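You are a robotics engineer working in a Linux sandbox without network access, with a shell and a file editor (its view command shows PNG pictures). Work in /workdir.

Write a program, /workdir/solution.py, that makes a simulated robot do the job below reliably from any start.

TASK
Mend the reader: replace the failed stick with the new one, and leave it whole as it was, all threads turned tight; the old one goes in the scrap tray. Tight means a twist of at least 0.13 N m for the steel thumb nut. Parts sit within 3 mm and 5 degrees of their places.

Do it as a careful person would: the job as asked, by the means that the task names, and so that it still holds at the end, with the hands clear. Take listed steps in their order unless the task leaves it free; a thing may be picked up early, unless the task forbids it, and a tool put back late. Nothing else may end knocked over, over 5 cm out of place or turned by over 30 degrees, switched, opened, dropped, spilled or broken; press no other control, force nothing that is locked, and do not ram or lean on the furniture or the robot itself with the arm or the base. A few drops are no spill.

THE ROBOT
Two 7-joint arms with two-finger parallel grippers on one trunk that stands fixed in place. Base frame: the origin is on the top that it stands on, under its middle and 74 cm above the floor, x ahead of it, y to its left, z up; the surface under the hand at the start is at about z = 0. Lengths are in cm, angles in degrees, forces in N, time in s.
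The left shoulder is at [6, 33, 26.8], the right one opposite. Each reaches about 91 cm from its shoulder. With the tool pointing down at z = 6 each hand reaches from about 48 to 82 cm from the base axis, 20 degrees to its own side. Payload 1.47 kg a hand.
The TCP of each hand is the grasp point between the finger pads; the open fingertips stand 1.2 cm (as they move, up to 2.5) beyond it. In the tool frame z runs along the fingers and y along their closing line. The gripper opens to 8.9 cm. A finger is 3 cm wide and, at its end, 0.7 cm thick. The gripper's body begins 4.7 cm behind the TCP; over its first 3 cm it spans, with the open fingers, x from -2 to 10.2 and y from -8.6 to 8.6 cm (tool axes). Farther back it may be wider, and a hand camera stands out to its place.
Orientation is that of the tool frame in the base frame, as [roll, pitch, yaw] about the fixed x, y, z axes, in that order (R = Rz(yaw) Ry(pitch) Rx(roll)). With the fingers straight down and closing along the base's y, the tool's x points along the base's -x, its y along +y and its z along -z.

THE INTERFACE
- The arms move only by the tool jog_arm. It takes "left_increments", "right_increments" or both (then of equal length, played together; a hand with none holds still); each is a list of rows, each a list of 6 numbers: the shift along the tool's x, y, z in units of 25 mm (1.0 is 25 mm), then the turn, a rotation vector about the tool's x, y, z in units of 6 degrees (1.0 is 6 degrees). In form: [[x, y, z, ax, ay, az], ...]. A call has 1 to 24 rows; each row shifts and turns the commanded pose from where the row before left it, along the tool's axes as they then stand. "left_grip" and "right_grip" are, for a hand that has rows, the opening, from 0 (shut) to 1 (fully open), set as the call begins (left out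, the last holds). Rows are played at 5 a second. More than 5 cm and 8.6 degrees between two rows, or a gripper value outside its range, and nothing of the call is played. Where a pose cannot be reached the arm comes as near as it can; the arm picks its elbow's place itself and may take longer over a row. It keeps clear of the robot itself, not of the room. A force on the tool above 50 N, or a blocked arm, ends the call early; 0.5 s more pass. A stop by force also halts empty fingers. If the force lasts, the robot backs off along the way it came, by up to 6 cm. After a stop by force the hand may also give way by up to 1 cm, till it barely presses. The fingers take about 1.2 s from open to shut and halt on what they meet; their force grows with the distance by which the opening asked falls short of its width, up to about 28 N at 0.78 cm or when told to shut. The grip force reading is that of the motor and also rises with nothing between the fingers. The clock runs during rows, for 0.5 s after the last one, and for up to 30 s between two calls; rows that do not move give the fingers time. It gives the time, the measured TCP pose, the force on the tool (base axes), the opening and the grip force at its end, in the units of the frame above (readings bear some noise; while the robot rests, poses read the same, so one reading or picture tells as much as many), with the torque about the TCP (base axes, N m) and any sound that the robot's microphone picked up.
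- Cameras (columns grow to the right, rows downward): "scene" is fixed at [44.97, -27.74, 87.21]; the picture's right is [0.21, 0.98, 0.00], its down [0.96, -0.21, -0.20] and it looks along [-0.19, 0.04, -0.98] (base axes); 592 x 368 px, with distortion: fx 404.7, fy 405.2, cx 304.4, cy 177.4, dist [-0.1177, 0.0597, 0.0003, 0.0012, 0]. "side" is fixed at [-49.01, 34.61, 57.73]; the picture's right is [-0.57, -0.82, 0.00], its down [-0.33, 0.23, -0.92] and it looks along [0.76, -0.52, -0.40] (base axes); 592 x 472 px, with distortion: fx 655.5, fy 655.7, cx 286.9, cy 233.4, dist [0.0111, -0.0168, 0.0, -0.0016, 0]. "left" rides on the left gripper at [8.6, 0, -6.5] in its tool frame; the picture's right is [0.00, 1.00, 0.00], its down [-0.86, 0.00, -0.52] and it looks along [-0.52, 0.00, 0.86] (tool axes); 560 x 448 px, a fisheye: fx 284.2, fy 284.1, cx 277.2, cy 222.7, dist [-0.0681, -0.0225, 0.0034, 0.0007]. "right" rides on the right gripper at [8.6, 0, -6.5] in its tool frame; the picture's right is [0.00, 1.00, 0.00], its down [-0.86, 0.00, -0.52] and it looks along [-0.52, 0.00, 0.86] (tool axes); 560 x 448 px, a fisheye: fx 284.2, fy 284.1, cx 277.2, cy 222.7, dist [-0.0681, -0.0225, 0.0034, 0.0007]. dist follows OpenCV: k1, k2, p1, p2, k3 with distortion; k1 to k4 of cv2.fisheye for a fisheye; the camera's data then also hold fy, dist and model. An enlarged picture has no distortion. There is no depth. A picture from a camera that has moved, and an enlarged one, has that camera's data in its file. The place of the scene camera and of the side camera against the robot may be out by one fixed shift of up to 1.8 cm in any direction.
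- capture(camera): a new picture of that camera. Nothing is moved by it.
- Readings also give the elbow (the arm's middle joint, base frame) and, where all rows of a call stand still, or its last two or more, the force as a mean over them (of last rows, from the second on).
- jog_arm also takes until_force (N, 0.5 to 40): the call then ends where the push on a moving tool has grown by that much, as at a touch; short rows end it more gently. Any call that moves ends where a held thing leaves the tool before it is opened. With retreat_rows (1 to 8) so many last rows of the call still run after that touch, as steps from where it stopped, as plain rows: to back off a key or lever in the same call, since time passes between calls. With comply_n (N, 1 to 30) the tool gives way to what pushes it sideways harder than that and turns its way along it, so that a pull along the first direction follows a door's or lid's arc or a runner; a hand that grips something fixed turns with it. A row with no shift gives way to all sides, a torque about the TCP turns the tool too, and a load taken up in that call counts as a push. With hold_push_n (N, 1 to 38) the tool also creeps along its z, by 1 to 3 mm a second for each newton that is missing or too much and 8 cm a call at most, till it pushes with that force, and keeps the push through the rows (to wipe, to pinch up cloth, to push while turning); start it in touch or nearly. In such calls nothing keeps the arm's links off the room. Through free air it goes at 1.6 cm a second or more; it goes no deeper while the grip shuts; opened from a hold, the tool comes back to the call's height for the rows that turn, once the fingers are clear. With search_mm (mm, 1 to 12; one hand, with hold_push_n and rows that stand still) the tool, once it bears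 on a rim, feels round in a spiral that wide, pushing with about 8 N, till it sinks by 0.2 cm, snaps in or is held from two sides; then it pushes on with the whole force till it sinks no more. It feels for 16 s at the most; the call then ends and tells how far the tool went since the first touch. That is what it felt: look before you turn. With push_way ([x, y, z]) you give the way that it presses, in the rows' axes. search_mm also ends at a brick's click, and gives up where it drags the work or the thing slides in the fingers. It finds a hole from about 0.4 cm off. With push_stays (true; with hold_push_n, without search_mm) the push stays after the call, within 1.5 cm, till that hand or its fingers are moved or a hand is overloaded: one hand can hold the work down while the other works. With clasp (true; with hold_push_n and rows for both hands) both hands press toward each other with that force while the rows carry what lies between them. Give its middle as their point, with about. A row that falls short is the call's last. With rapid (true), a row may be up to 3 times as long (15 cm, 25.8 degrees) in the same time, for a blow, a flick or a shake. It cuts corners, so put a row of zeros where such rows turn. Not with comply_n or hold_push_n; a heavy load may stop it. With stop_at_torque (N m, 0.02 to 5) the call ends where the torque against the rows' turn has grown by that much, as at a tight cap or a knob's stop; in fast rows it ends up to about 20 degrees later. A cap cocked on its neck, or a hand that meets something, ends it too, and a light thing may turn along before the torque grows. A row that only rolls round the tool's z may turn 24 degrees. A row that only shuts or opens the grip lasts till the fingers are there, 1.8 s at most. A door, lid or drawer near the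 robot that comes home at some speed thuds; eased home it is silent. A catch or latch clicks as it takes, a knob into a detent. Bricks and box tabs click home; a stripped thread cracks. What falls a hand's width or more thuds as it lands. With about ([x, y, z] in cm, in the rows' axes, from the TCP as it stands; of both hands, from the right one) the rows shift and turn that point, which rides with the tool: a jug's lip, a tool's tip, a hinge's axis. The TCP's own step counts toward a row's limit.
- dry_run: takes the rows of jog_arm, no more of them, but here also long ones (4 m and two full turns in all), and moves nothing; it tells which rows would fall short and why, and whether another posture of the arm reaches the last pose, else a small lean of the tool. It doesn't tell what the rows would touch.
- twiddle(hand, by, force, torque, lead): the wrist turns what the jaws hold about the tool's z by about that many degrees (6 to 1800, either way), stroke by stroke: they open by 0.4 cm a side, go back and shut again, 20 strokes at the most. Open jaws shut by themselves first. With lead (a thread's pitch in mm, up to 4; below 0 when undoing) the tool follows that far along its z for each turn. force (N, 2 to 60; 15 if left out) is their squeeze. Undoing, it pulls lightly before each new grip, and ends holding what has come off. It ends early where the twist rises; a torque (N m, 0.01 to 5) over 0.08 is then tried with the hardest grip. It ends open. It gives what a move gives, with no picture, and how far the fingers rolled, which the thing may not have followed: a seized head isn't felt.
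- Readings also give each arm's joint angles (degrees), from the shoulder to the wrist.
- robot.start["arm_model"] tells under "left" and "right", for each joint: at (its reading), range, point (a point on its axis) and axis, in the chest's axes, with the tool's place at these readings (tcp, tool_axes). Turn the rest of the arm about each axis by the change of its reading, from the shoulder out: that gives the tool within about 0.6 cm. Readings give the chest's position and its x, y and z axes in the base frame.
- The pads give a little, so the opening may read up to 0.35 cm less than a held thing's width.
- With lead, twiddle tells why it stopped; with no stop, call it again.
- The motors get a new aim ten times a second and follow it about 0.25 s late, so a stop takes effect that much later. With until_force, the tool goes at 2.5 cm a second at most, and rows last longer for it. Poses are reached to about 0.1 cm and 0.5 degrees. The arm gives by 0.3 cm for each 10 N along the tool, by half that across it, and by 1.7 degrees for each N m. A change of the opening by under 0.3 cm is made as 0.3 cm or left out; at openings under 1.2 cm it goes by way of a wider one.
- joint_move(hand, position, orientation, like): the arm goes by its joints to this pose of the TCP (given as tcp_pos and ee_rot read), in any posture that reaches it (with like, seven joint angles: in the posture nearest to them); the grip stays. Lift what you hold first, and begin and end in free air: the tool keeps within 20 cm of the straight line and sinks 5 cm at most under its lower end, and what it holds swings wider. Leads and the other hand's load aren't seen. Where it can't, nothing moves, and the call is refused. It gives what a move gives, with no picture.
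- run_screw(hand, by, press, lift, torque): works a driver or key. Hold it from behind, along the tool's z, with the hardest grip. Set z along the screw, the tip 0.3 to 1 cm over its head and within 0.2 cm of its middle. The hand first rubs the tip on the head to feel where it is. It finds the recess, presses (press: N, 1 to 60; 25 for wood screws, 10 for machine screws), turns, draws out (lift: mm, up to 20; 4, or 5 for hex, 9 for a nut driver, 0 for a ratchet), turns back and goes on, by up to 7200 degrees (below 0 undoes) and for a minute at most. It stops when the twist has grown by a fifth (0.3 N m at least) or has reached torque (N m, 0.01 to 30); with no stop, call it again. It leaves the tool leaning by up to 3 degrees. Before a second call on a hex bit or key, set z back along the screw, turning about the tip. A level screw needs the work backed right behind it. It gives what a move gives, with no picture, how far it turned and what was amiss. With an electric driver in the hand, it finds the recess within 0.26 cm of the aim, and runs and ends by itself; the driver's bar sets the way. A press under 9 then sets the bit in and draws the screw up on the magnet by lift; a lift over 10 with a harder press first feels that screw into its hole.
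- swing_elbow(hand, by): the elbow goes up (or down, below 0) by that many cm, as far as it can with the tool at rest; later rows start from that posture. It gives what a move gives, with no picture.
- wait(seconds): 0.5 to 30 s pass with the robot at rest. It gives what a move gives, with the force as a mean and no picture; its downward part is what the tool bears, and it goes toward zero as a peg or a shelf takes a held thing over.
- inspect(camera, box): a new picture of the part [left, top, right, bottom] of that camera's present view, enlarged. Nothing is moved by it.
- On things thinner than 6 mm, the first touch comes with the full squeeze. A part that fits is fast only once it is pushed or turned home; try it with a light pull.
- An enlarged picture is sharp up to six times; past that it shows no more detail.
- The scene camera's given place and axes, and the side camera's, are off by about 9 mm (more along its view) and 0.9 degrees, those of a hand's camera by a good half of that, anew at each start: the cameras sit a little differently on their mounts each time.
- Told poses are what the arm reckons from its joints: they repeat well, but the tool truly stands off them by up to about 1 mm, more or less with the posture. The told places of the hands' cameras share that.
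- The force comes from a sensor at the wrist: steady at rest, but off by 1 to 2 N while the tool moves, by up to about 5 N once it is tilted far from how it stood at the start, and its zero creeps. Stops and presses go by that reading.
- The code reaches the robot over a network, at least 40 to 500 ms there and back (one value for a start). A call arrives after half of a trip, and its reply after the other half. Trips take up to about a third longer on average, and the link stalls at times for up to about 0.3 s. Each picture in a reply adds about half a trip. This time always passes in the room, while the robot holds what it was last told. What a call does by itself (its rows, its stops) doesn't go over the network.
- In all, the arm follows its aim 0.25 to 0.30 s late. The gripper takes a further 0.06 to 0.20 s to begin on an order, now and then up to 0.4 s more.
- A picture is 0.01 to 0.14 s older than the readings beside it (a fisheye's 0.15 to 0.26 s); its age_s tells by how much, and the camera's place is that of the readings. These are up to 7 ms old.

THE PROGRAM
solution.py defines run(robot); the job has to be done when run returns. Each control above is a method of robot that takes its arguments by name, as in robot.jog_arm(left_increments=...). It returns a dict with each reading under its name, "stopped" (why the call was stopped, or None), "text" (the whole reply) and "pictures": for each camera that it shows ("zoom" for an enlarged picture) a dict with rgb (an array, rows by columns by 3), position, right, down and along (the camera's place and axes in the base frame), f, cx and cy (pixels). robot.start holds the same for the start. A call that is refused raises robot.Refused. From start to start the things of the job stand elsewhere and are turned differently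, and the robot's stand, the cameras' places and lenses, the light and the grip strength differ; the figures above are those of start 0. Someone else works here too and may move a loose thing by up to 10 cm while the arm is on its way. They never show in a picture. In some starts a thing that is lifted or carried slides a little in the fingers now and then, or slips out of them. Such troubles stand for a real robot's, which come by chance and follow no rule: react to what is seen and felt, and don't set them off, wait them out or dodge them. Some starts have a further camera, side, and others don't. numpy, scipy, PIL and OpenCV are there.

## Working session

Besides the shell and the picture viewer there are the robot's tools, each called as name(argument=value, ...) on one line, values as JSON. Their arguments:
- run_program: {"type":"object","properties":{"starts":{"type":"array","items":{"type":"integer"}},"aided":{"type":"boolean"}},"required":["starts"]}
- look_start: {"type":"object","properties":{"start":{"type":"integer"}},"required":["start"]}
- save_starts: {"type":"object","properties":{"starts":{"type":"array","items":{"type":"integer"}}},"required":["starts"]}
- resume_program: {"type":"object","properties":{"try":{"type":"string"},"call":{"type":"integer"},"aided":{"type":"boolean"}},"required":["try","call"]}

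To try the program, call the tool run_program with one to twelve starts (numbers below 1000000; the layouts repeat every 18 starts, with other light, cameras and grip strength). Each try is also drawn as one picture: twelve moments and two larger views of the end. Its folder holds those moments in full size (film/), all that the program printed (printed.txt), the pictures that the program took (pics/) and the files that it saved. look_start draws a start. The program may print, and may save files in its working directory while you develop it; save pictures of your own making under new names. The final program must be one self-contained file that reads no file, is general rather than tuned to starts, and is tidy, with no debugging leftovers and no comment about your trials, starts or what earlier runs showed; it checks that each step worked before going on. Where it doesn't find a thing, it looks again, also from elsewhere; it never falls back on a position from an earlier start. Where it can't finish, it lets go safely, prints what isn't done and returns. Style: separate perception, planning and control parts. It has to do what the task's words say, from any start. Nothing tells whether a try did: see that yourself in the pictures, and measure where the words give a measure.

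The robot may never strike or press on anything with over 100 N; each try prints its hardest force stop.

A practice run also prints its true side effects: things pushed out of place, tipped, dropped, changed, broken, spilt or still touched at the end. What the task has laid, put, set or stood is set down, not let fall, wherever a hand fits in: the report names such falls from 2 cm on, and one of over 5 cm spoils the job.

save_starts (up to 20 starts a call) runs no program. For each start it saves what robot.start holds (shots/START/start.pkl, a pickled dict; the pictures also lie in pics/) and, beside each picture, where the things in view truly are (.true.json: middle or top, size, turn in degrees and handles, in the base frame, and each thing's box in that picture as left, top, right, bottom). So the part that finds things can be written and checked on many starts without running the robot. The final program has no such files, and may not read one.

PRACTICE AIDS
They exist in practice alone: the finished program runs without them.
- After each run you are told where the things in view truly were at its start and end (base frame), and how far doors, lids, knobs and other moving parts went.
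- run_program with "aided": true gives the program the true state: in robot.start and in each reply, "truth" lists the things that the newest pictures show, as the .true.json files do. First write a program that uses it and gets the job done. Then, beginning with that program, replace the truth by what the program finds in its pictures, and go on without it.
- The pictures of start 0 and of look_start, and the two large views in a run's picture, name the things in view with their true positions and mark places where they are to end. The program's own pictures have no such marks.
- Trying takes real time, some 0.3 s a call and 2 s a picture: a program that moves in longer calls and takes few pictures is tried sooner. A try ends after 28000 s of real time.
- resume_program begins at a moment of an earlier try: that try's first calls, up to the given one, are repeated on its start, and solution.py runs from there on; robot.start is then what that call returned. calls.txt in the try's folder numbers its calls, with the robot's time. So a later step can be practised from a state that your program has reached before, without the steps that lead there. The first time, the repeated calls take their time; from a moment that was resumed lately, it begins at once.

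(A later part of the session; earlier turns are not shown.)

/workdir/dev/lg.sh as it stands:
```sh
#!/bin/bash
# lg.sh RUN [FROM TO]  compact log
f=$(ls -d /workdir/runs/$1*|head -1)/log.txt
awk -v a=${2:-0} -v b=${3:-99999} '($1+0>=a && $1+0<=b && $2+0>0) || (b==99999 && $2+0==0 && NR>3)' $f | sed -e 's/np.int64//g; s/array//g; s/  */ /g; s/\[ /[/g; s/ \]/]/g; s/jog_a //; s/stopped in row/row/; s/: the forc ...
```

```bash
cd /workdir && grep -n "=====" runs/039_start123/log.txt | head -24; dev/lg.sh 039_start123 300 2000 | grep -E 'PRINT|STOP|BLOCKED|FAIL|CHOOSE_VISIT|REFIT|=====|joint' | grep -v 'touch$' | head -90 | cut -c1-220
```

```text
1:   0    0.0 ===== 0 find the reader, the new stick and the tray
112:  59  139.9 ===== 1 undo the first nut
231: 169  355.3 ===== 2 put the first nut aside
275: 195  410.7 ===== 3 undo the second nut
394: 305  621.9 ===== 4 put the second nut aside
436: 326  676.9 ===== 5 take the hood off
470: 344  717.9 ===== 6 take the heat sink off
500: 360  756.1 ===== 7 look into the reader
535: 375  798.0 ===== 8 pull the plug
588: 405  869.0 ===== 9 put the plug aside
608: 415  886.0 ===== 10 draw the old stick from its socket
701: 467 1005.7 ===== 11 put the old stick in the tray
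753: 495 1071.0 ===== 12 lay the new stick in
790: 515 1113.6 ===== 13 push the new stick home
862: 560 1203.8 ===== 14 push the plug in
920: 592 1269.9 ===== 15 put the heat sink on
1203: 731 1605.2 ===== 16 put the hood on
1467: 894 2037.5 ===== 16 put the hood on
1881:1167 2603.1 ===== 16 put the hood on
 305 621.9 ===== 4 put the second nut aside
 305 621.9 CHOOSE_VISIT ('left', (0))
 307 631.9 joint r 1 [0 0 0 0 0 0] -> [-35.59, -56.99, 33.96] [180.0, 0.3, -150.0] F [-0.1, -0.3, 0.5] T [0.04, 0.0, -0.01] w 3.21 q [-135 0 -15 98 0 82 0] 
 311 645.8 joint l 1 [0 0 0 0 0 0] -> [24.04, -11.5, 33.95] [179.9, 0.0, 46.4] F [-0.3, -0.6, 0.0] T [0.08, -0.03, -0.02] w 3.21 q [40 0 28 98 0 81 114] 
 319 665.2 REFIT second nut on left True rating 0.97 moved [-0.04 0 -0.04 0.01 -0.6 0] ERR [-0.06 0.02 -0.06] yaw -87.3 tilt 0
 326 676.9 REFIT second nut on None True rating 0.98 moved [0.07 -0.08 0 0 -0.02 0] ERR [-0.03 -0.03 -0.05] yaw -87.4 tilt 0
 326 676.9 ===== 5 take the hood off
 326 676.9 CHOOSE_VISIT ('left', (4)) cpu 1.9
 329 688.5 joint l 1 [0 0 0 0 0 0] -> [19.68, -13.04, 33.99] [180.0, 0.0, -133.2] F [-0.9, -0.7, 0.2] T [0.09, -0.13, 0.0] w 6.21 q [32 0 41 98 0 81 -60] 
 337 706.6 REFIT hood on left True rating 0.95 moved [0 0 -0.01 -0.02 0.06 0.09] ERR [0 -0.03 -0.11] yaw -0.1 tilt 0
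 344 717.9 REFIT hood on None True rating 0.99 moved [-0.02 -0.01 0.01 0.01 0.05 -0.31] ERR [0.01 -0.08 0.01] yaw 0.4 tilt 0
 344 717.9 ===== 6 take the heat sink off
 344 717.9 CHOOSE_VISIT ('left', (2)) cpu 1.8
 354 745.6 REFIT heat sink on left True rating 0.96 moved [0.04 0 0.02 0 0.21 0.01] ERR [0 -0.02 -0.02] yaw -0.3 tilt 0
 360 756.1 REFIT heat sink on None True rating 0.89 moved [-0.01 0 -0.01 0.02 -0.03 0.18] ERR [-0.05 -0.04 -0.06] yaw -0.2 tilt 0
 360 756.1 ===== 7 look into the reader
 360 756.1 CHOOSE_VISIT ('right', (5))
 362 760.7 REFUSED joint_move it found no way there; nothing moved
 363 762.5 joint l 1 [0 0 0 0 0 0] -> [15.18, -14.07, 33.99] [-179.8, 0.0, -73.3] F [-0.7, -0.8, 0.1] T [0.12, -0.12, -0.01] w 5.99 q [58 0 21 98 0 82 6] 
 364 762.5 REFUSED joint_move it found no way there; nothing moved
 369 784.5 joint l 1 [0 0 0 0 0 0] -> [-35.6, 57.01, 34.0] [179.9, -0.1, 149.9] F [-0.7, -0.6, 0.1] T [0.09, -0.1, -0.01] w 5.99 q [-78 1 -72 98 1 81 -1] 
 372 794.3 joint r 1 [0 0 0 0 0 0] -> [35.9, -36.0, 34.03] [179.9, 0.1, -88.5] F [-0.2, -0.4, 0.3] T [0.05, -0.03, -0.01] w 3.21 q [63 -54 -40 127 -32 98 120] 
 374 798.0 CHOOSE_VISIT ('right', (1))
 375 798.0 ===== 8 pull the plug
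 381 818.2 joint l 1 [0 0 0 0 0 0] -> [22.28, -12.12, 34.0] [-179.7, 0.0, 46.6] F [-0.8, -0.9, 0.3] T [0.13, -0.13, -0.02] w 2.59 q [69 0 1 98 0 82 117] 
 404 866.7 joint r 1 [0 0 0 0 0 0] -> [-35.6, -56.93, 34.06] [179.9, 0.2, -149.8] F [0.1, -0.3, 0.4] T [0.05, 0.03, -0.01] w 0.0 q [-138 0 -13 98 0 82 0] 
 405 869.0 ===== 9 put the plug aside
 408 874.9 REFIT plug on left True rating 0.72 moved [-0.05 0 -0.03 -0.01 1.49 0] ERR [0.03 -0.05 0.07] yaw -0.2 tilt 3
 415 886.0 REFIT plug on second nut True rating 0.96 moved [0.01 0 0 0 0.01 0] ERR [0 -0.1 0.02] yaw -0.4 tilt 0
 415 886.0 ===== 10 draw the old stick from its socket
 415 886.0 CHOOSE_VISIT ('right', (3))
 417 891.0 REFUSED joint_move it found no way there; nothing moved
 418 892.8 joint l 1 [0 0 0 0 0 0] -> [9.43, -14.82, 33.96] [179.8, 0.2, -13.4] F [-0.6, -0.9, 0.1] T [0.12, -0.09, -0.01] w 2.57 q [68 0 18 99 0 81 72] 
 419 892.8 REFUSED joint_move it found no way there; nothing moved
 424 916.1 joint l 1 [0 0 0 0 0 0] -> [-35.57, 57.02, 33.96] [-179.8, 0.1, 149.9] F [-0.6, -0.8, -0.1] T [0.1, -0.09, 0.0] w 2.57 q [-94 1 -56 98 0 82 0] 
 427 926.0 joint r 1 [0 0 0 0 0 0] -> [35.86, -36.02, 34.0] [179.9, 0.0, 1.4] F [-0.2, -0.4, 0.5] T [0.06, -0.01, 0.0] w 0.0 q [70 -59 -42 126 -36 103 35] 
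 431 929.8 REFIT old stick on reader True rating 1.00 moved [0.29 -0.01 -0.01 -0.02 0.08 -0.06] ERR [0.05 0.05 -0.01] yaw -0.5 tilt 90
 439 955.3 joint l 1 [0 0 0 0 0 0] -> [19.35, -13.02, 33.97] [-179.9, 0.1, 46.7] F [-0.6, -0.8, -0.4] T [0.1, -0.1, -0.01] w 3.16 q [32 0 42 98 0 81 120] 
 463 1003.4 joint r 1 [0 0 0 0 0 0] -> [-35.56, -56.96, 33.93] [179.9, -0.1, -149.8] F [-0.2, -0.5, 0.3] T [0.08, -0.01, -0.01] w 0.0 q [-133 0 -17 98 0 81 0] 
 466 1005.7 REFIT old stick on reader True rating 0.96 moved [-0.25 0.06 0 0.02 0.09 -0.03] ERR [-0.03 -0.02 -0.02] yaw -0.3 tilt 90
 467 1005.7 ===== 11 put the old stick in the tray
 467 1005.7 CHOOSE_VISIT ('right', (5))
 469 1012.4 REFUSED joint_move it found no way there; nothing moved
 470 1014.5 joint l 1 [0 0 0 0 0 0] -> [20.82, -12.68, 33.95] [180.0, -0.1, 46.8] F [-0.5, -1.2, -0.6] T [0.15, -0.08, 0.0] w 3.21 q [36 0 36 98 0 82 119] 
 471 1021.8 joint l 1 [0 0 0 0 0 0] -> [-35.6, 56.98, 33.95] [-180.0, 0.2, 150.1] F [-0.6, -1.1, -0.6] T [0.15, -0.1, 0.0] w 3.21 q [-131 0 -19 98 0 82 0] 
 475 1032.8 joint r 1 [0 0 0 0 0 0] -> [35.92, -35.37, 34.02] [-179.9, 0.0, 46.8] F [-0.2, -0.5, 0.3] T [0.08, -0.02, 0.0] w 3.21 q [51 -47 -35 128 -25 93 -23] 
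 485 1056.2 REFIT old stick on right True rating 0.98 moved [-0.04 0.02 0 -0.03 0.05 0.07] ERR [-0.01 0.02 0.01] yaw -0.2 tilt 90
 495 1071.0 REFIT old stick on tray True rating 0.98 moved [-0.02 0 0.04 -0.01 0.48 -0.01] ERR [0.05 -0.1 0.04] yaw -0.3 tilt 90
 495 1071.0 ===== 12 lay the new stick in
 495 1071.0 CHOOSE_VISIT ('right', (5))
 506 1099.8 REFIT new stick on right True rating 0.99 moved [-0.05 0.02 0.03 0 -0.04 -0.12] ERR [0.07 -0.05 0.02] yaw -0.4 tilt 90
 515 1113.6 REFIT new stick on reader True rating 0.99 moved [-0.09 0.01 0.06 0.04 1.39 -0.06] ERR [-0.01 0.01 -0.05] yaw -0.4 tilt 89
 515 1113.6 ===== 13 push the new stick home
 522 1131.6 REFUSED joint_move it found no way there; nothing moved
 523 1133.4 joint l 1 [0 0 0 0 0 0] -> [-35.51, 57.06, 34.03] [-180.0, 0.2, 150.1] F [-0.5, -1.1, -0.6] T [0.14, -0.08, 0.0] w 3.21 q [-130 0 -20 98 0 82 0] 
 524 1141.3 joint l 1 [0 0 0 0 0 0] -> [19.71, -13.02, 33.96] [180.0, 0.2, 46.4] F [-0.6, -1.2, -0.4] T [0.15, -0.09, 0.01] w 3.21 q [65 0 9 98 0 81 120] 
 556 1201.4 joint r 1 [0 0 0 0 0 0] -> [-35.61, -56.92, 33.97] [179.9, -0.1, -149.9] F [-0.7, -0.3, 0.2] T [0.05, -0.12, 0.0] w 0.0 q [-133 0 -17 98 0 81 0] 
 559 1203.8 REFIT new stick on reader True rating 0.98 moved [0.33 0.02 0 -0.02 0.07 0] ERR [-0.05 -0.05 -0.01] yaw -0.3 tilt 90
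 560 1203.8 ===== 14 push the plug in
 560 1203.8 CHOOSE_VISIT ('left', (30))
 563 1214.9 joint l 1 [0 0 0 0 0 0] -> [8.31, -14.96, 33.95] [-179.7, 0.0, -43.4] F [-0.8, -1.2, 0.0] T [0.17, -0.11, 0.0] w 2.59 q [71 0 16 98 0 82 44] 
 572 1234.1 REFIT plug on left True rating 0.90 moved [0.03 -0.01 0.12 0.02 0.1 0] ERR [-0.02 -0.11 0.13] yaw -28.2 tilt 0
 579 1245.0 REFIT plug on reader True rating 0.93 moved [0.02 0.03 0 -0.02 -0.02 0] ERR [-0.01 -0.02 0.1] yaw -28.4 tilt 0
 579 1245.0 CHOOSE_VISIT ('left', (0))
 592 1269.9 ===== 15 put the heat sink on
 592 1269.9 CHOOSE_VISIT ('left', (0))
 601 1294.8 joint l 1 [0 0 0 0 0 0] -> [19.24, -13.11, 34.03] [-179.9, -0.1, 46.5] F [-0.9, -1.6, -1.5] T [0.21, -0.14, 0.0] w 4.4 q [53 0 21 98 0 82 121] 
 605 1301.6 REFIT heat sink on left False rating 0.51 moved [-0.36 0 -0.08 0 -1.13 0] ERR [-0.28 -0.39 0.22] yaw 0.2 tilt 18
 606 1301.6 REFIT heat sink on left True rating 0.92 moved [-0.16 0.02 -0.23 -0.01 18.08 0.23] ERR [0.04 -0.03 0.03] yaw 0.4 tilt 18
 607 1304.9 FAIL in thread_on the left arm falls short
 607 1304.9 FAIL in slide_on the left arm falls short
 607 1304.9 FAIL in move_part the left arm falls short
 607 1304.9 PRINT Trouble: the left arm falls short; trying another way.
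 612 1310.2 REFUSED joint_move it found no way there; nothing moved
 613 1312.8 joint l 1 [0 0 0 0 0 0] -> [17.83, -13.45, 33.91] [179.8, -0.2, 46.2] F [-0.9, -1.3, -1.5] T [0.18, -0.15, 0.0] w 4.4 q [73 0 3 98 0 81 122] 
 614 1316.7 joint l 1 [0 0 0 0 0 0] -> [14.93, -14.15, 34.06] [-179.9, 0.0, -104.6] F [-0.7, -1.2, -0.4] T [0.17, -0.11, 0.0] w 3.43 q [70 0 10 98 0 82 -25] HEARD thud STOP stopped (left hand): the held thing left the to
 616 1319.8 FAIL in travel the heat sink slipped out of the fingers
 616 1319.8 FAIL in move_part the heat sink slipped out of the fingers
 616 1319.8 PRINT Trouble: the heat sink slipped out of the fingers; looking for it.
 616 1319.8 CHOOSE_VISIT ('left', (6))
 622 1323.0 CHOOSE_VISIT ('left', (0))
 624 1337.5 CHOOSE_VISIT ('left', (0)) cpu 1.9
 633 1362.3 REFIT heat sink on left True rating 0.90 moved [-0.01 0.01 0.06 0 0.68 0.1] ERR [-0.07 0 0.08] yaw -0.1 tilt 0
 640 1373.5 REFIT heat sink on None True rating 0.97 moved [0 -0.04 -0.01 0 0.01 0.32] ERR [0.02 0.02 -0.06] yaw -0.1 tilt 0
 640 1373.5 CHOOSE_VISIT ('left', (2))
 648 1393.3 l 24 [-1.8 17.34 -20.53 -2.52 -0.01 -10.38] -> [9.22, -22.38, 25.29] [-177.7, 13.7, 36.0] F [-3.1, 0.6, -0.6] T [0.13, 0.05, -0.26] w 4.4 q [71 12 12 100 12 64 113] STOP row 22 (right hand): the arm was block
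 649 1394.8 TRAVEL BLOCKED
 650 1396.7 l 19 [7.71 13.43 14.17 -4.77 -0.49 -10.29] -> [9.35, -22.38, 24.89] [-177.8, 14.3, 34.9] F [-0.9, 3.7, 0.2] T [0.2, 0.04, -0.34] w 4.35 q [70 12 12 100 12 63 112] STOP row 4 (right hand): the arm was blocked;
 651 1398.1 TRAVEL BLOCKED
 652 1399.8 l 19 [7.7 13.3 13.73 -4.99 0.09 -11.36] -> [9.36, -22.34, 24.79] [-177.3, 14.4, 35.0] F [-2.0, 1.1, -1.3] T [0.21, -0.05, -0.23] w 4.35 q [70 13 12 100 13 64 112] STOP row 4 (right hand): the arm was blocked;
```

```bash
cd /workdir && cat dev/views.py; sed -n 75,135p src/25_search.py; python3 dev/mont.py dev/m.png 3 420x420 runs/039_start117/o_0330.jpg runs/039_start117/o_0331.jpg runs/039_start121/o_0444.jpg runs/039_start121/o_0488.jpg runs/039_start123/o_0605.jpg runs/039_start123/o_0408.jpg
```

```text
exec(open('/workdir/dev/offline.py').read())
def load(path):
    d=pickle.load(open(path,'rb')); pic=dict(d['lens']); pic['rgb']=cv2.imdecode(d['png'],1)
    v=View(pic,d['pose'],[Solid(*s) for s in d['screens']],d['tool']); W=World(); W.places.update(d['places'])
    return d,v,W
def best_first(sightings):
    return sorted(sightings, key=lambda sighting: -sighting.rating)


def best_of(sightings):
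    return best_first(sightings)[0]


def imprint(view, shape, pose, face):
    """A shape as the view casts it on the plane at height face: its edges (place, angle) and spots (colour, place)."""
    def cast(points):
        return (view.eye + (points - view.eye) * (face - view.eye[2]) / (points[:, 2:] - view.eye[2]))[:, :2]

    def shown(points):
        hidden = [solid.hides(points, carry(inverse(pose), view.eye)) for solid in shape.solids]
        return (np.abs(carry(pose, points)[:, 2] - face) < 0.7) & ~np.any(hidden, 0)

    points, tangents, _ = shape.edges_for(carry(inverse(pose), view.eye))
    chosen = np.flatnonzero(shown(points))
    chosen = chosen[np.linspace(0, len(chosen) - 1, min(len(chosen), 70)).astype(int)]
    places = cast(carry(pose, points[chosen]))
    along = cast(carry(pose, points[chosen] + 0.01 * tangents[chosen])) - places
    spots = [(colour, place) for colour, spots in shape.spots.items()
             for place in cast(carry(pose, spots[shown(spots + [0, 0, 0.02])]))]
    return list(zip(places, np.arctan2(along[:, 0], -along[:, 1]))), spots


def search(view, shape, middle, reach, rest=UPRIGHT):
    """The three likeliest sightings of a shape within reach, which rests like this but for its place and yaw."""
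    step = 0.1 if shape.radius < 2 else 0.2 if shape.radius < 6 else 0.3
    margin, middle = int((shape.radius + 2) / step), np.array(middle[:2])
    grid = Grid(middle - reach - margin * step, middle + reach + margin * step, step)
    face = carry(rest, [(0, 0, 0), (0, 0, shape.face)])[:, 2].max()
    colours, seen = grid.picture(view, face)
    dx, dy = (cv2.Sobel(colours, cv2.CV_32F, *order, scale=1 / 8) for order in ((1, 0), (0, 1)))
    energy = (dx * dx + dy * dy).mean(2) + 1e-6
    gain = seen / energy * np.sqrt(energy) / (np.sqrt(energy) + 4)
    doubled = [cv2.GaussianBlur((gain * part.mean(2)).astype(np.float32), (0, 0), 0.8)
               for part in (dx * dx - dy * dy, 2 * dx * dy)]
    tints = {name: (likeness(colours, name) * seen).astype(np.float32) for name in shape.spots}
    rows, columns = grid.shape[0] - 2 * margin, grid.shape[1] - 2 * margin

    def window(values, place):
        column, row = np.clip(np.rint((place - middle) / step).astype(int), -margin, margin) + margin
        return values[row:row + rows, column:column + columns]

    best, best_yaw = np.full((rows, columns), -9.0), np.zeros((rows, columns))
    repeat = max(shape.repeat, 1) if abs(rest[2, 2]) > 0.5 else 360
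    for yaw in np.arange(0, repeat, 4 if shape.radius > 6 else 8 if shape.radius > 2 else 15):
        edges, spots = imprint(view, shape, flat(*middle, 0, yaw) @ rest, face)
        score = np.zeros((rows, columns), np.float32)
        for place, angle in edges:
            score += window(doubled[0], place) * np.float32(np.cos(2 * angle) / len(edges))
            score += window(doubled[1], place) * np.float32(np.sin(2 * angle) / len(edges))
        for name, place in spots:
            score += window(tints[name], place) * np.float32(0.6 / len(spots))
        best_yaw[score > best] = yaw
        best = np.maximum(best, score)
    sightings = []
    for _ in range(3):
        row, column = np.unravel_index(best.argmax(), best.shape)
```

View /workdir/dev/m.png

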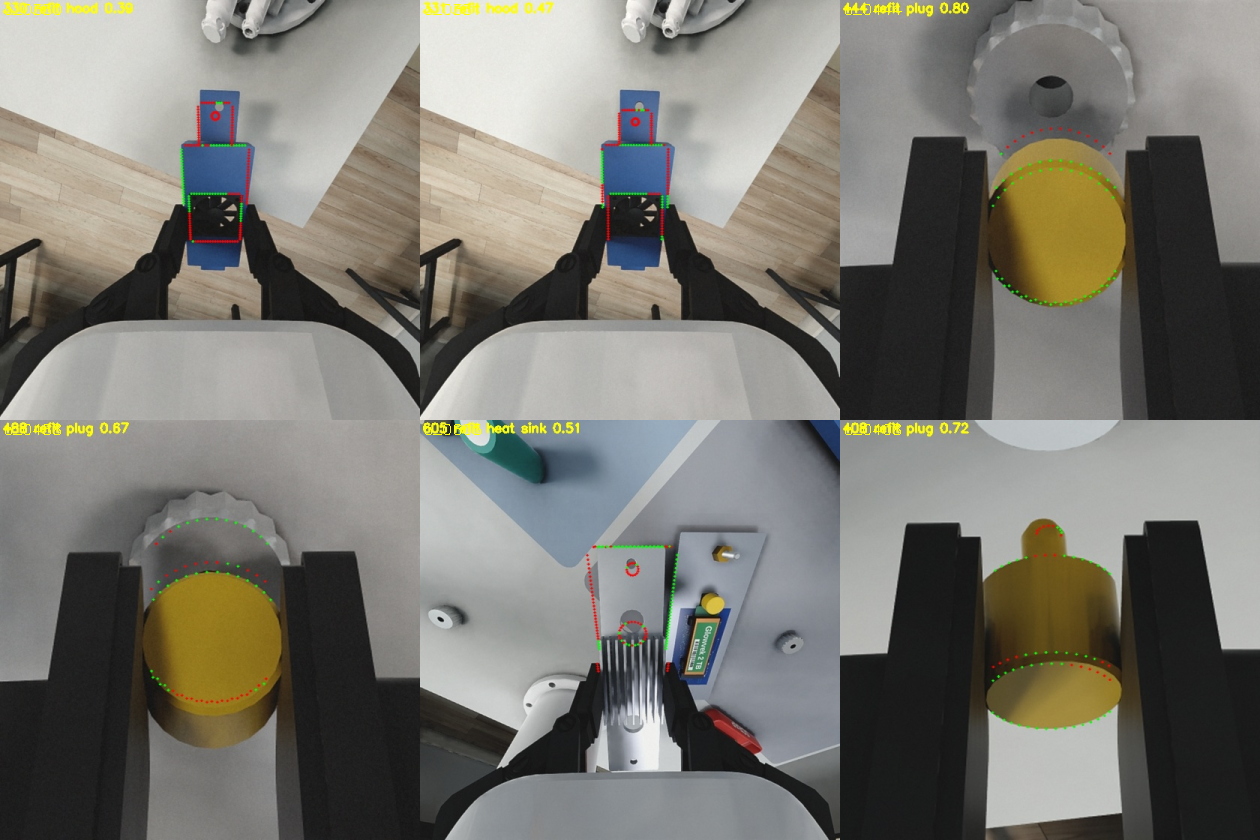

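```bash
cd /workdir && sed -n 135,242p src/25_search.py; sed -n 95,250p src/20_vision.py
```

```text
        row, column = np.unravel_index(best.argmax(), best.shape)
        pose = flat(grid.xs[column + margin], grid.ys[row + margin], 0, best_yaw[row, column])
        sightings.append(Sighting(best[row, column], pose @ rest))
        cv2.circle(best, (int(column), int(row)), int(2 / step), -9.0, -1)
    return sightings


def search_fallen(view, name, middle, reach, height_at, count):
    """The likeliest poses of a part that lies anyhow, on the table or on other things; so many for each rest."""
    shape, poses = FALLEN_SHAPES[name], []
    for rest in RESTS[name]:
        sightings = [sighting for level in (0, 1.2, 2.2, 3.2, 5)
                     for sighting in search(view, shape, middle, reach, raised(rest, level))
                     if level < height_at(place_of(sighting.pose)) + 0.7 and sighting.rating > 0.3]
        poses += distinct(view, shape, [sighting.pose for sighting in best_first(sightings)])[:count]
    return poses


def distinct(view, shape, poses):
    """Of the poses that the view shows on one spot, the first."""
    rays = [unit(carry(pose, (0, 0, shape.face / 2)) - view.eye) for pose in poses]
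    kept = []
    for index, ray in enumerate(rays):
        if all(np.linalg.norm(ray - rays[other]) > 0.045 for other in kept):
            kept.append(index)
    return [poses[index] for index in kept]


def rated(view, shape, guess, spans, slack, others):
    """Fits a shape near a guess; gives its rating, from 0 to 1, and its pose."""
    fit = fit_shape([view], shape, guess, spans, slack, others)
    colour = colour_match(view, shape, fit.pose, others)
    return Sighting(fit.found * ramp(colour, 0.1, 0.7) * min(1, fit.seen / 0.08), fit.pose)


def best_fit(view, shape, guess, spans, slack, others):
    """The same, tried also where the shape's echoes may have led the fit astray."""
    slack, fine = np.maximum(spans, slack), np.minimum(spans, (0.15, 0.1, 0.15, 1.5, 1.5, 1))
    first = rated(view, shape, guess, spans, slack, others)
    return best_of([first] + [rated(view, shape, first.pose @ shift(x), fine, slack, others) for x in shape.echoes])


def end_for_end(shape, pose):
    return pose @ shift(shape.points[:, 0].min() + shape.points[:, 0].max()) @ turn(z=180)


def identify(view, shape, guess, others=(), slack=(0, 0, 0, 0, 0, 0)):
    """Fits a shape at a rough pose, and the other way round if that is clearly better."""
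    spans = (0.8, 0.8, 0, 0, 0, 5 if shape.repeat else 0)
    sighting = best_fit(view, shape, guess, spans, slack, others)
    if shape.repeat == 360:
        reverse = best_fit(view, shape, end_for_end(shape, guess), spans, slack, others)
        if reverse.rating > 1.1 * sighting.rating:
            return reverse
    return sighting


def resting(shape, pose, others):
    """How likely a shape can rest at this pose, from 0 to 1: not in the table, in another thing or in the air."""
    corners = carry(pose, shape.corners())
    points, core = np.vstack([carry(pose, shape.points), corners]), 0.6 * corners + 0.4 * corners.mean(0)
    gap, core_gap = (np.min([each[:, 2]] + [solid.distance(each) for solid in others]) for each in (points, core))
    return ramp(points[:, 2].min(), -1.0, -0.4) * ramp(core_gap, -0.45, -0.25) * (1 - 0.2 * ramp(gap, 0.5, 1.5))


def fit_freely(views, shape, guess, random):
    """Fits a shape in all six steps, by drawing poses about the best so far."""
    pose, ray = guess, np.r_[unit(place_of(guess) - views[0].eye) @ guess[:3, :3], 0, 0, 0]
    spread = np.diag(np.square([0.25 + 0.06 * shape.radius, 0.3, 0.3, 10, 10, 6])) + np.outer(ray, ray)
    for _ in range(10):
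        steps = random.multivariate_normal(np.zeros(6), spread, 4000)
        reach = 2 * np.hypot(steps[:, :3].std(0).max(), np.radians(steps[:, 3:].std(0).max()) * shape.radius)
        scores = edge_scores(outlines_near(views, shape, pose, reach), pose, steps, 0.25)
        elite = steps[np.argsort(-scores)[:60]]
        pose, spread = nudge(pose, elite.mean(0)), 1.3 * np.cov(elite.T)
    return fit_shape(views, shape, pose, np.zeros(6), (0.2, 0.2, 0.2, 3, 3, 3)).pose


def fit_fallen(views, shape, guess, others, random):
    """The best of several fits of a part that lies anyhow, each rated by the worst view."""
    def sighting(start):
        pose, slack = fit_freely(views, shape, start, random), (0.05, 0.05, 0.05, 0.5, 0.5, 0.5)
        rating = min(rated(view, shape, pose, np.zeros(6), slack, others).rating for view in views)
        return Sighting(rating * resting(shape, pose, others), pose)

    best = best_of([sighting(guess) for _ in range(3)])
    if shape.repeat == 360:
        best = best_of([best] + [sighting(end_for_end(shape, best.pose) @ shift(x)) for x in (0, 0.3, -0.3)])
    return best


def near(name, first, second, distance, angle):
    """Whether two poses of a part are alike, but for turns that don't show."""
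    change = inverse(first) @ second
    repeat = SHAPES[name].repeat
    spin = abs(wrap(yaw_of(change) * 360 / repeat)) * repeat / 360 if repeat else 0
    return np.linalg.norm(place_of(change)) < distance and max(lean_of(change), spin) < angle


def around(pose, x, y, top):
    """The corners of a box that stands about a pose."""
    return carry(pose, list(itertools.product((-x, x), (-y, y), (0, top))))


def frame_of(shape, pose, margin):
    """Points that frame a shape with a margin."""
    corners = carry(pose, shape.corners())
    return np.vstack([corners + [x, y, 0] for x, y in polygon(0, 0, margin, 8)])
        points, tangents, weights = shape.edges_for(carry(inverse(pose), view.eye))
        world = carry(pose, points)
        solids = [solid.moved(pose) for solid in shape.solids] + list(others)
        seen = view.sees(world, solids)
        self.view, self.points, self.weights = view, points[seen], weights[seen]
        self.share = weights[seen].sum() / weights.sum()
        self.pixels = view.project(world[seen])
        along = unit(view.project(world[seen] + 0.01 * tangents[seen] @ pose[:3, :3].T) - self.pixels)
        self.normals = np.c_[-along[:, 1], along[:, 0]]
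        self.half = int(np.ceil((reach + 3) / self.PITCH))
        self.offsets = np.arange(-self.half, self.half + 1) * self.PITCH
        self.contrast = np.zeros((len(self.points), len(self.offsets)), np.float32)
        if len(self.points):
            across = self.pixels[:, None] + self.offsets[None, :, None] * self.normals[:, None]
            colours = np.mean([view.colours(across + step * along[:, None]) for step in (-2, 0, 2)], 0)
            slope = np.gradient(colours, self.PITCH, axis=1)
            self.contrast = np.linalg.norm(slope, axis=2) / np.sqrt(3)

    def offsets_at(self, pose, camera=None):
        """How far each point lies across its edge, in pixels, for another pose or camera."""
        camera = self.view.pose if camera is None else camera
        pixels = project(self.view.lens, camera, carry(pose, self.points))
        return ((pixels - self.pixels) * self.normals).sum(1)

    def rates(self, pose):
        """The change of those offsets with each of the pose's six steps."""
        here = self.offsets_at(pose)
        return np.column_stack([(self.offsets_at(nudge(pose, 0.01 * axis)) - here) / 0.01
                                for axis in np.eye(6)])

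    def ridges(self, width):
        """Near 1 on an edge of the picture, falling off within that many pixels."""
        strength = self.contrast / (self.contrast + 3.0) * self.peaks()
        span = int(2 * width / self.PITCH) + 1
        spread = np.zeros_like(strength)
        padded = np.pad(strength, ((0, 0), (span, span)))
        for k in range(-span, span + 1):
            fade = np.exp(-0.5 * (k * self.PITCH / width) ** 2)
            spread = np.maximum(spread, fade * padded[:, span + k:span + k + strength.shape[1]])
        return spread

    def peaks(self):
        c = self.contrast
        found = np.zeros(c.shape, bool)
        found[:, 1:-1] = (c[:, 1:-1] >= c[:, :-2]) & (c[:, 1:-1] > c[:, 2:]) & (c[:, 1:-1] > 1.2)
        return found

    def nearest_edges(self, offsets, width):
        """For each point the offset of the likeliest edge near it, and that edge's strength."""
        c, rows = self.contrast, np.arange(len(self.contrast))
        merit = np.sqrt(c) * self.peaks() * np.exp(-0.5 * ((self.offsets - offsets[:, None]) / width) ** 2)
        best = np.clip(merit.argmax(1), 1, c.shape[1] - 2)
        before, peak, after = c[rows, best - 1], c[rows, best], c[rows, best + 1]
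        fine = 0.5 * (before - after) / np.minimum(before - 2 * peak + after, -1e-6)
        strength = np.where(merit[rows, best] > 0.02, peak / (peak + 3.0), 0)
        return self.offsets[best] + np.clip(fine, -1, 1) * self.PITCH, strength

    def match(self, pose):
        """The share of the points that lie on edges; a match of parallel edges alone counts for little."""
        offsets, tolerance = self.offsets_at(pose), max(1.2, 0.045 * self.view.scale(place_of(pose)))
        edges, strength = self.nearest_edges(offsets, tolerance)
        hits = (np.abs(edges - offsets) < tolerance) & (strength > 0.35)
        found, total = ((self.normals.T * weights) @ self.normals for weights in (self.weights * hits, self.weights))
        return (np.linalg.det(found + 0.5 * np.eye(2)) / np.linalg.det(total + np.eye(2))) ** 0.5


class Fit:
    """A shape's pose, the share of its edges that was in view and the share of those found."""

    def __init__(self, pose, seen=0.0, found=0.0):
        self.pose, self.seen, self.found = pose, seen, found


def outlines_near(views, shape, pose, reach, others=()):
    """The outlines in those views that show enough of the shape, for poses up to so many cm off."""
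    outlines = [Outline(view, shape, pose, 5 + 1.3 * reach * view.scale(place_of(pose)), others) for view in views]
    return [outline for outline in outlines if len(outline.points) >= 8]


def edge_scores(outlines, pose, steps, coarseness):
    """How many points each step from the pose puts on edges, blurred by that share of the steps' spread."""
    scores = np.zeros(len(steps))
    for outline in outlines:
        offsets = outline.rates(pose).astype(np.float32) @ steps.T.astype(np.float32)
        ridges = outline.ridges(max(coarseness * offsets.std(), 1.0)) * outline.weights[:, None]
        index = np.rint(offsets / outline.PITCH).astype(np.int32) + outline.half
        scores += np.take_along_axis(ridges, np.clip(index, 0, 2 * outline.half), 1).sum(0)
    return scores


def best_on_grid(outlines, pose, spans):
    """The pose within the spans of its six steps that puts the most points on edges."""
    count = 17 if np.count_nonzero(spans) <= 3 else 11
    steps = np.array(list(itertools.product(*[np.linspace(-span, span, count) if span else [0.0] for span in spans])))
    return nudge(pose, steps[edge_scores(outlines, pose, steps, 1.6 / (count - 1)).argmax()])


def robust_weights(misses, strength, width):
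    return strength / (1 + (misses / (0.5 * width)) ** 2) ** 2


def fit_shape(views, shape, guess, spans, slack=(0, 0, 0, 0, 0, 0), others=()):
    """Finds a shape near a guess.

    spans: how far to search along the guess's six steps (four of them at most).
    slack: how far the remaining steps are likely to be off.
    """
    pose, spans = guess, np.array(spans, float)
    for lengths in (spans, spans / 3, spans / 9, 0 * spans):
        reach = np.hypot(np.linalg.norm(lengths[:3]), np.radians(max(lengths[3:])) * shape.radius)
        outlines = outlines_near(views, shape, pose, reach, others)
        if not outlines:
            return Fit(guess)
        if lengths.any():
            pose = best_on_grid(outlines, pose, lengths)
    prior = 1 / np.maximum(np.maximum(spans, slack), 1e-5) ** 2
    for width in (3.0, 2.5, 2.0, 1.5, 1.5, 1.2):
        normal, pull = np.diag(prior), -prior * between(guess, pose)
        for outline in outlines:
            offsets, rates = outline.offsets_at(pose), outline.rates(pose)
            edges, strength = outline.nearest_edges(offsets, width)
            weights = 0.3 * outline.weights * robust_weights(edges - offsets, strength, width)
            normal = normal + rates.T @ (rates * weights[:, None])
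            pull = pull + rates.T @ (weights * (edges - offsets))
        pose = nudge(pose, np.linalg.solve(normal, pull))
    return Fit(pose, max(outline.share for outline in outlines), min(outline.match(pose) for outline in outlines))


def fit_mount(views, shape, poses, mount):
    """A hand camera's pose on its tool, from views of one shape at rest.

    poses: the shape's pose as each view alone gives it with the mount as it stands.
    """
    matches = []
    for view, pose in zip(views, poses):
        outline = Outline(view, shape, pose, 4)
        edges, strength = outline.nearest_edges(np.zeros(len(outline.points)), 1.5)
        matches.append((outline, edges, outline.weights * robust_weights(edges, strength, 1.5)))
    start = flat(*np.mean([place_of(pose)[:2] for pose in poses], 0), 0, yaw_of(poses[0]))

    def unpack(x):
        return nudge(mount, x[:6]), nudge(start, [x[6], x[7], 0, *x[8:]])

    def misses(x):
        camera, pose = unpack(x)
        return np.concatenate([np.sqrt(weights) * (outline.offsets_at(pose, outline.view.tool @ camera) - edges)
                               for outline, edges, weights in matches])

    x = np.zeros(11)
    for _ in range(5):
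        here = misses(x)
        rates = np.column_stack([(misses(x + 0.01 * axis) - here) / 0.01 for axis in np.eye(11)])
        x = x - np.linalg.solve(rates.T @ rates + np.eye(11), rates.T @ here + x)
    return (*unpack(x), np.sqrt(np.mean(misses(x) ** 2)))
```

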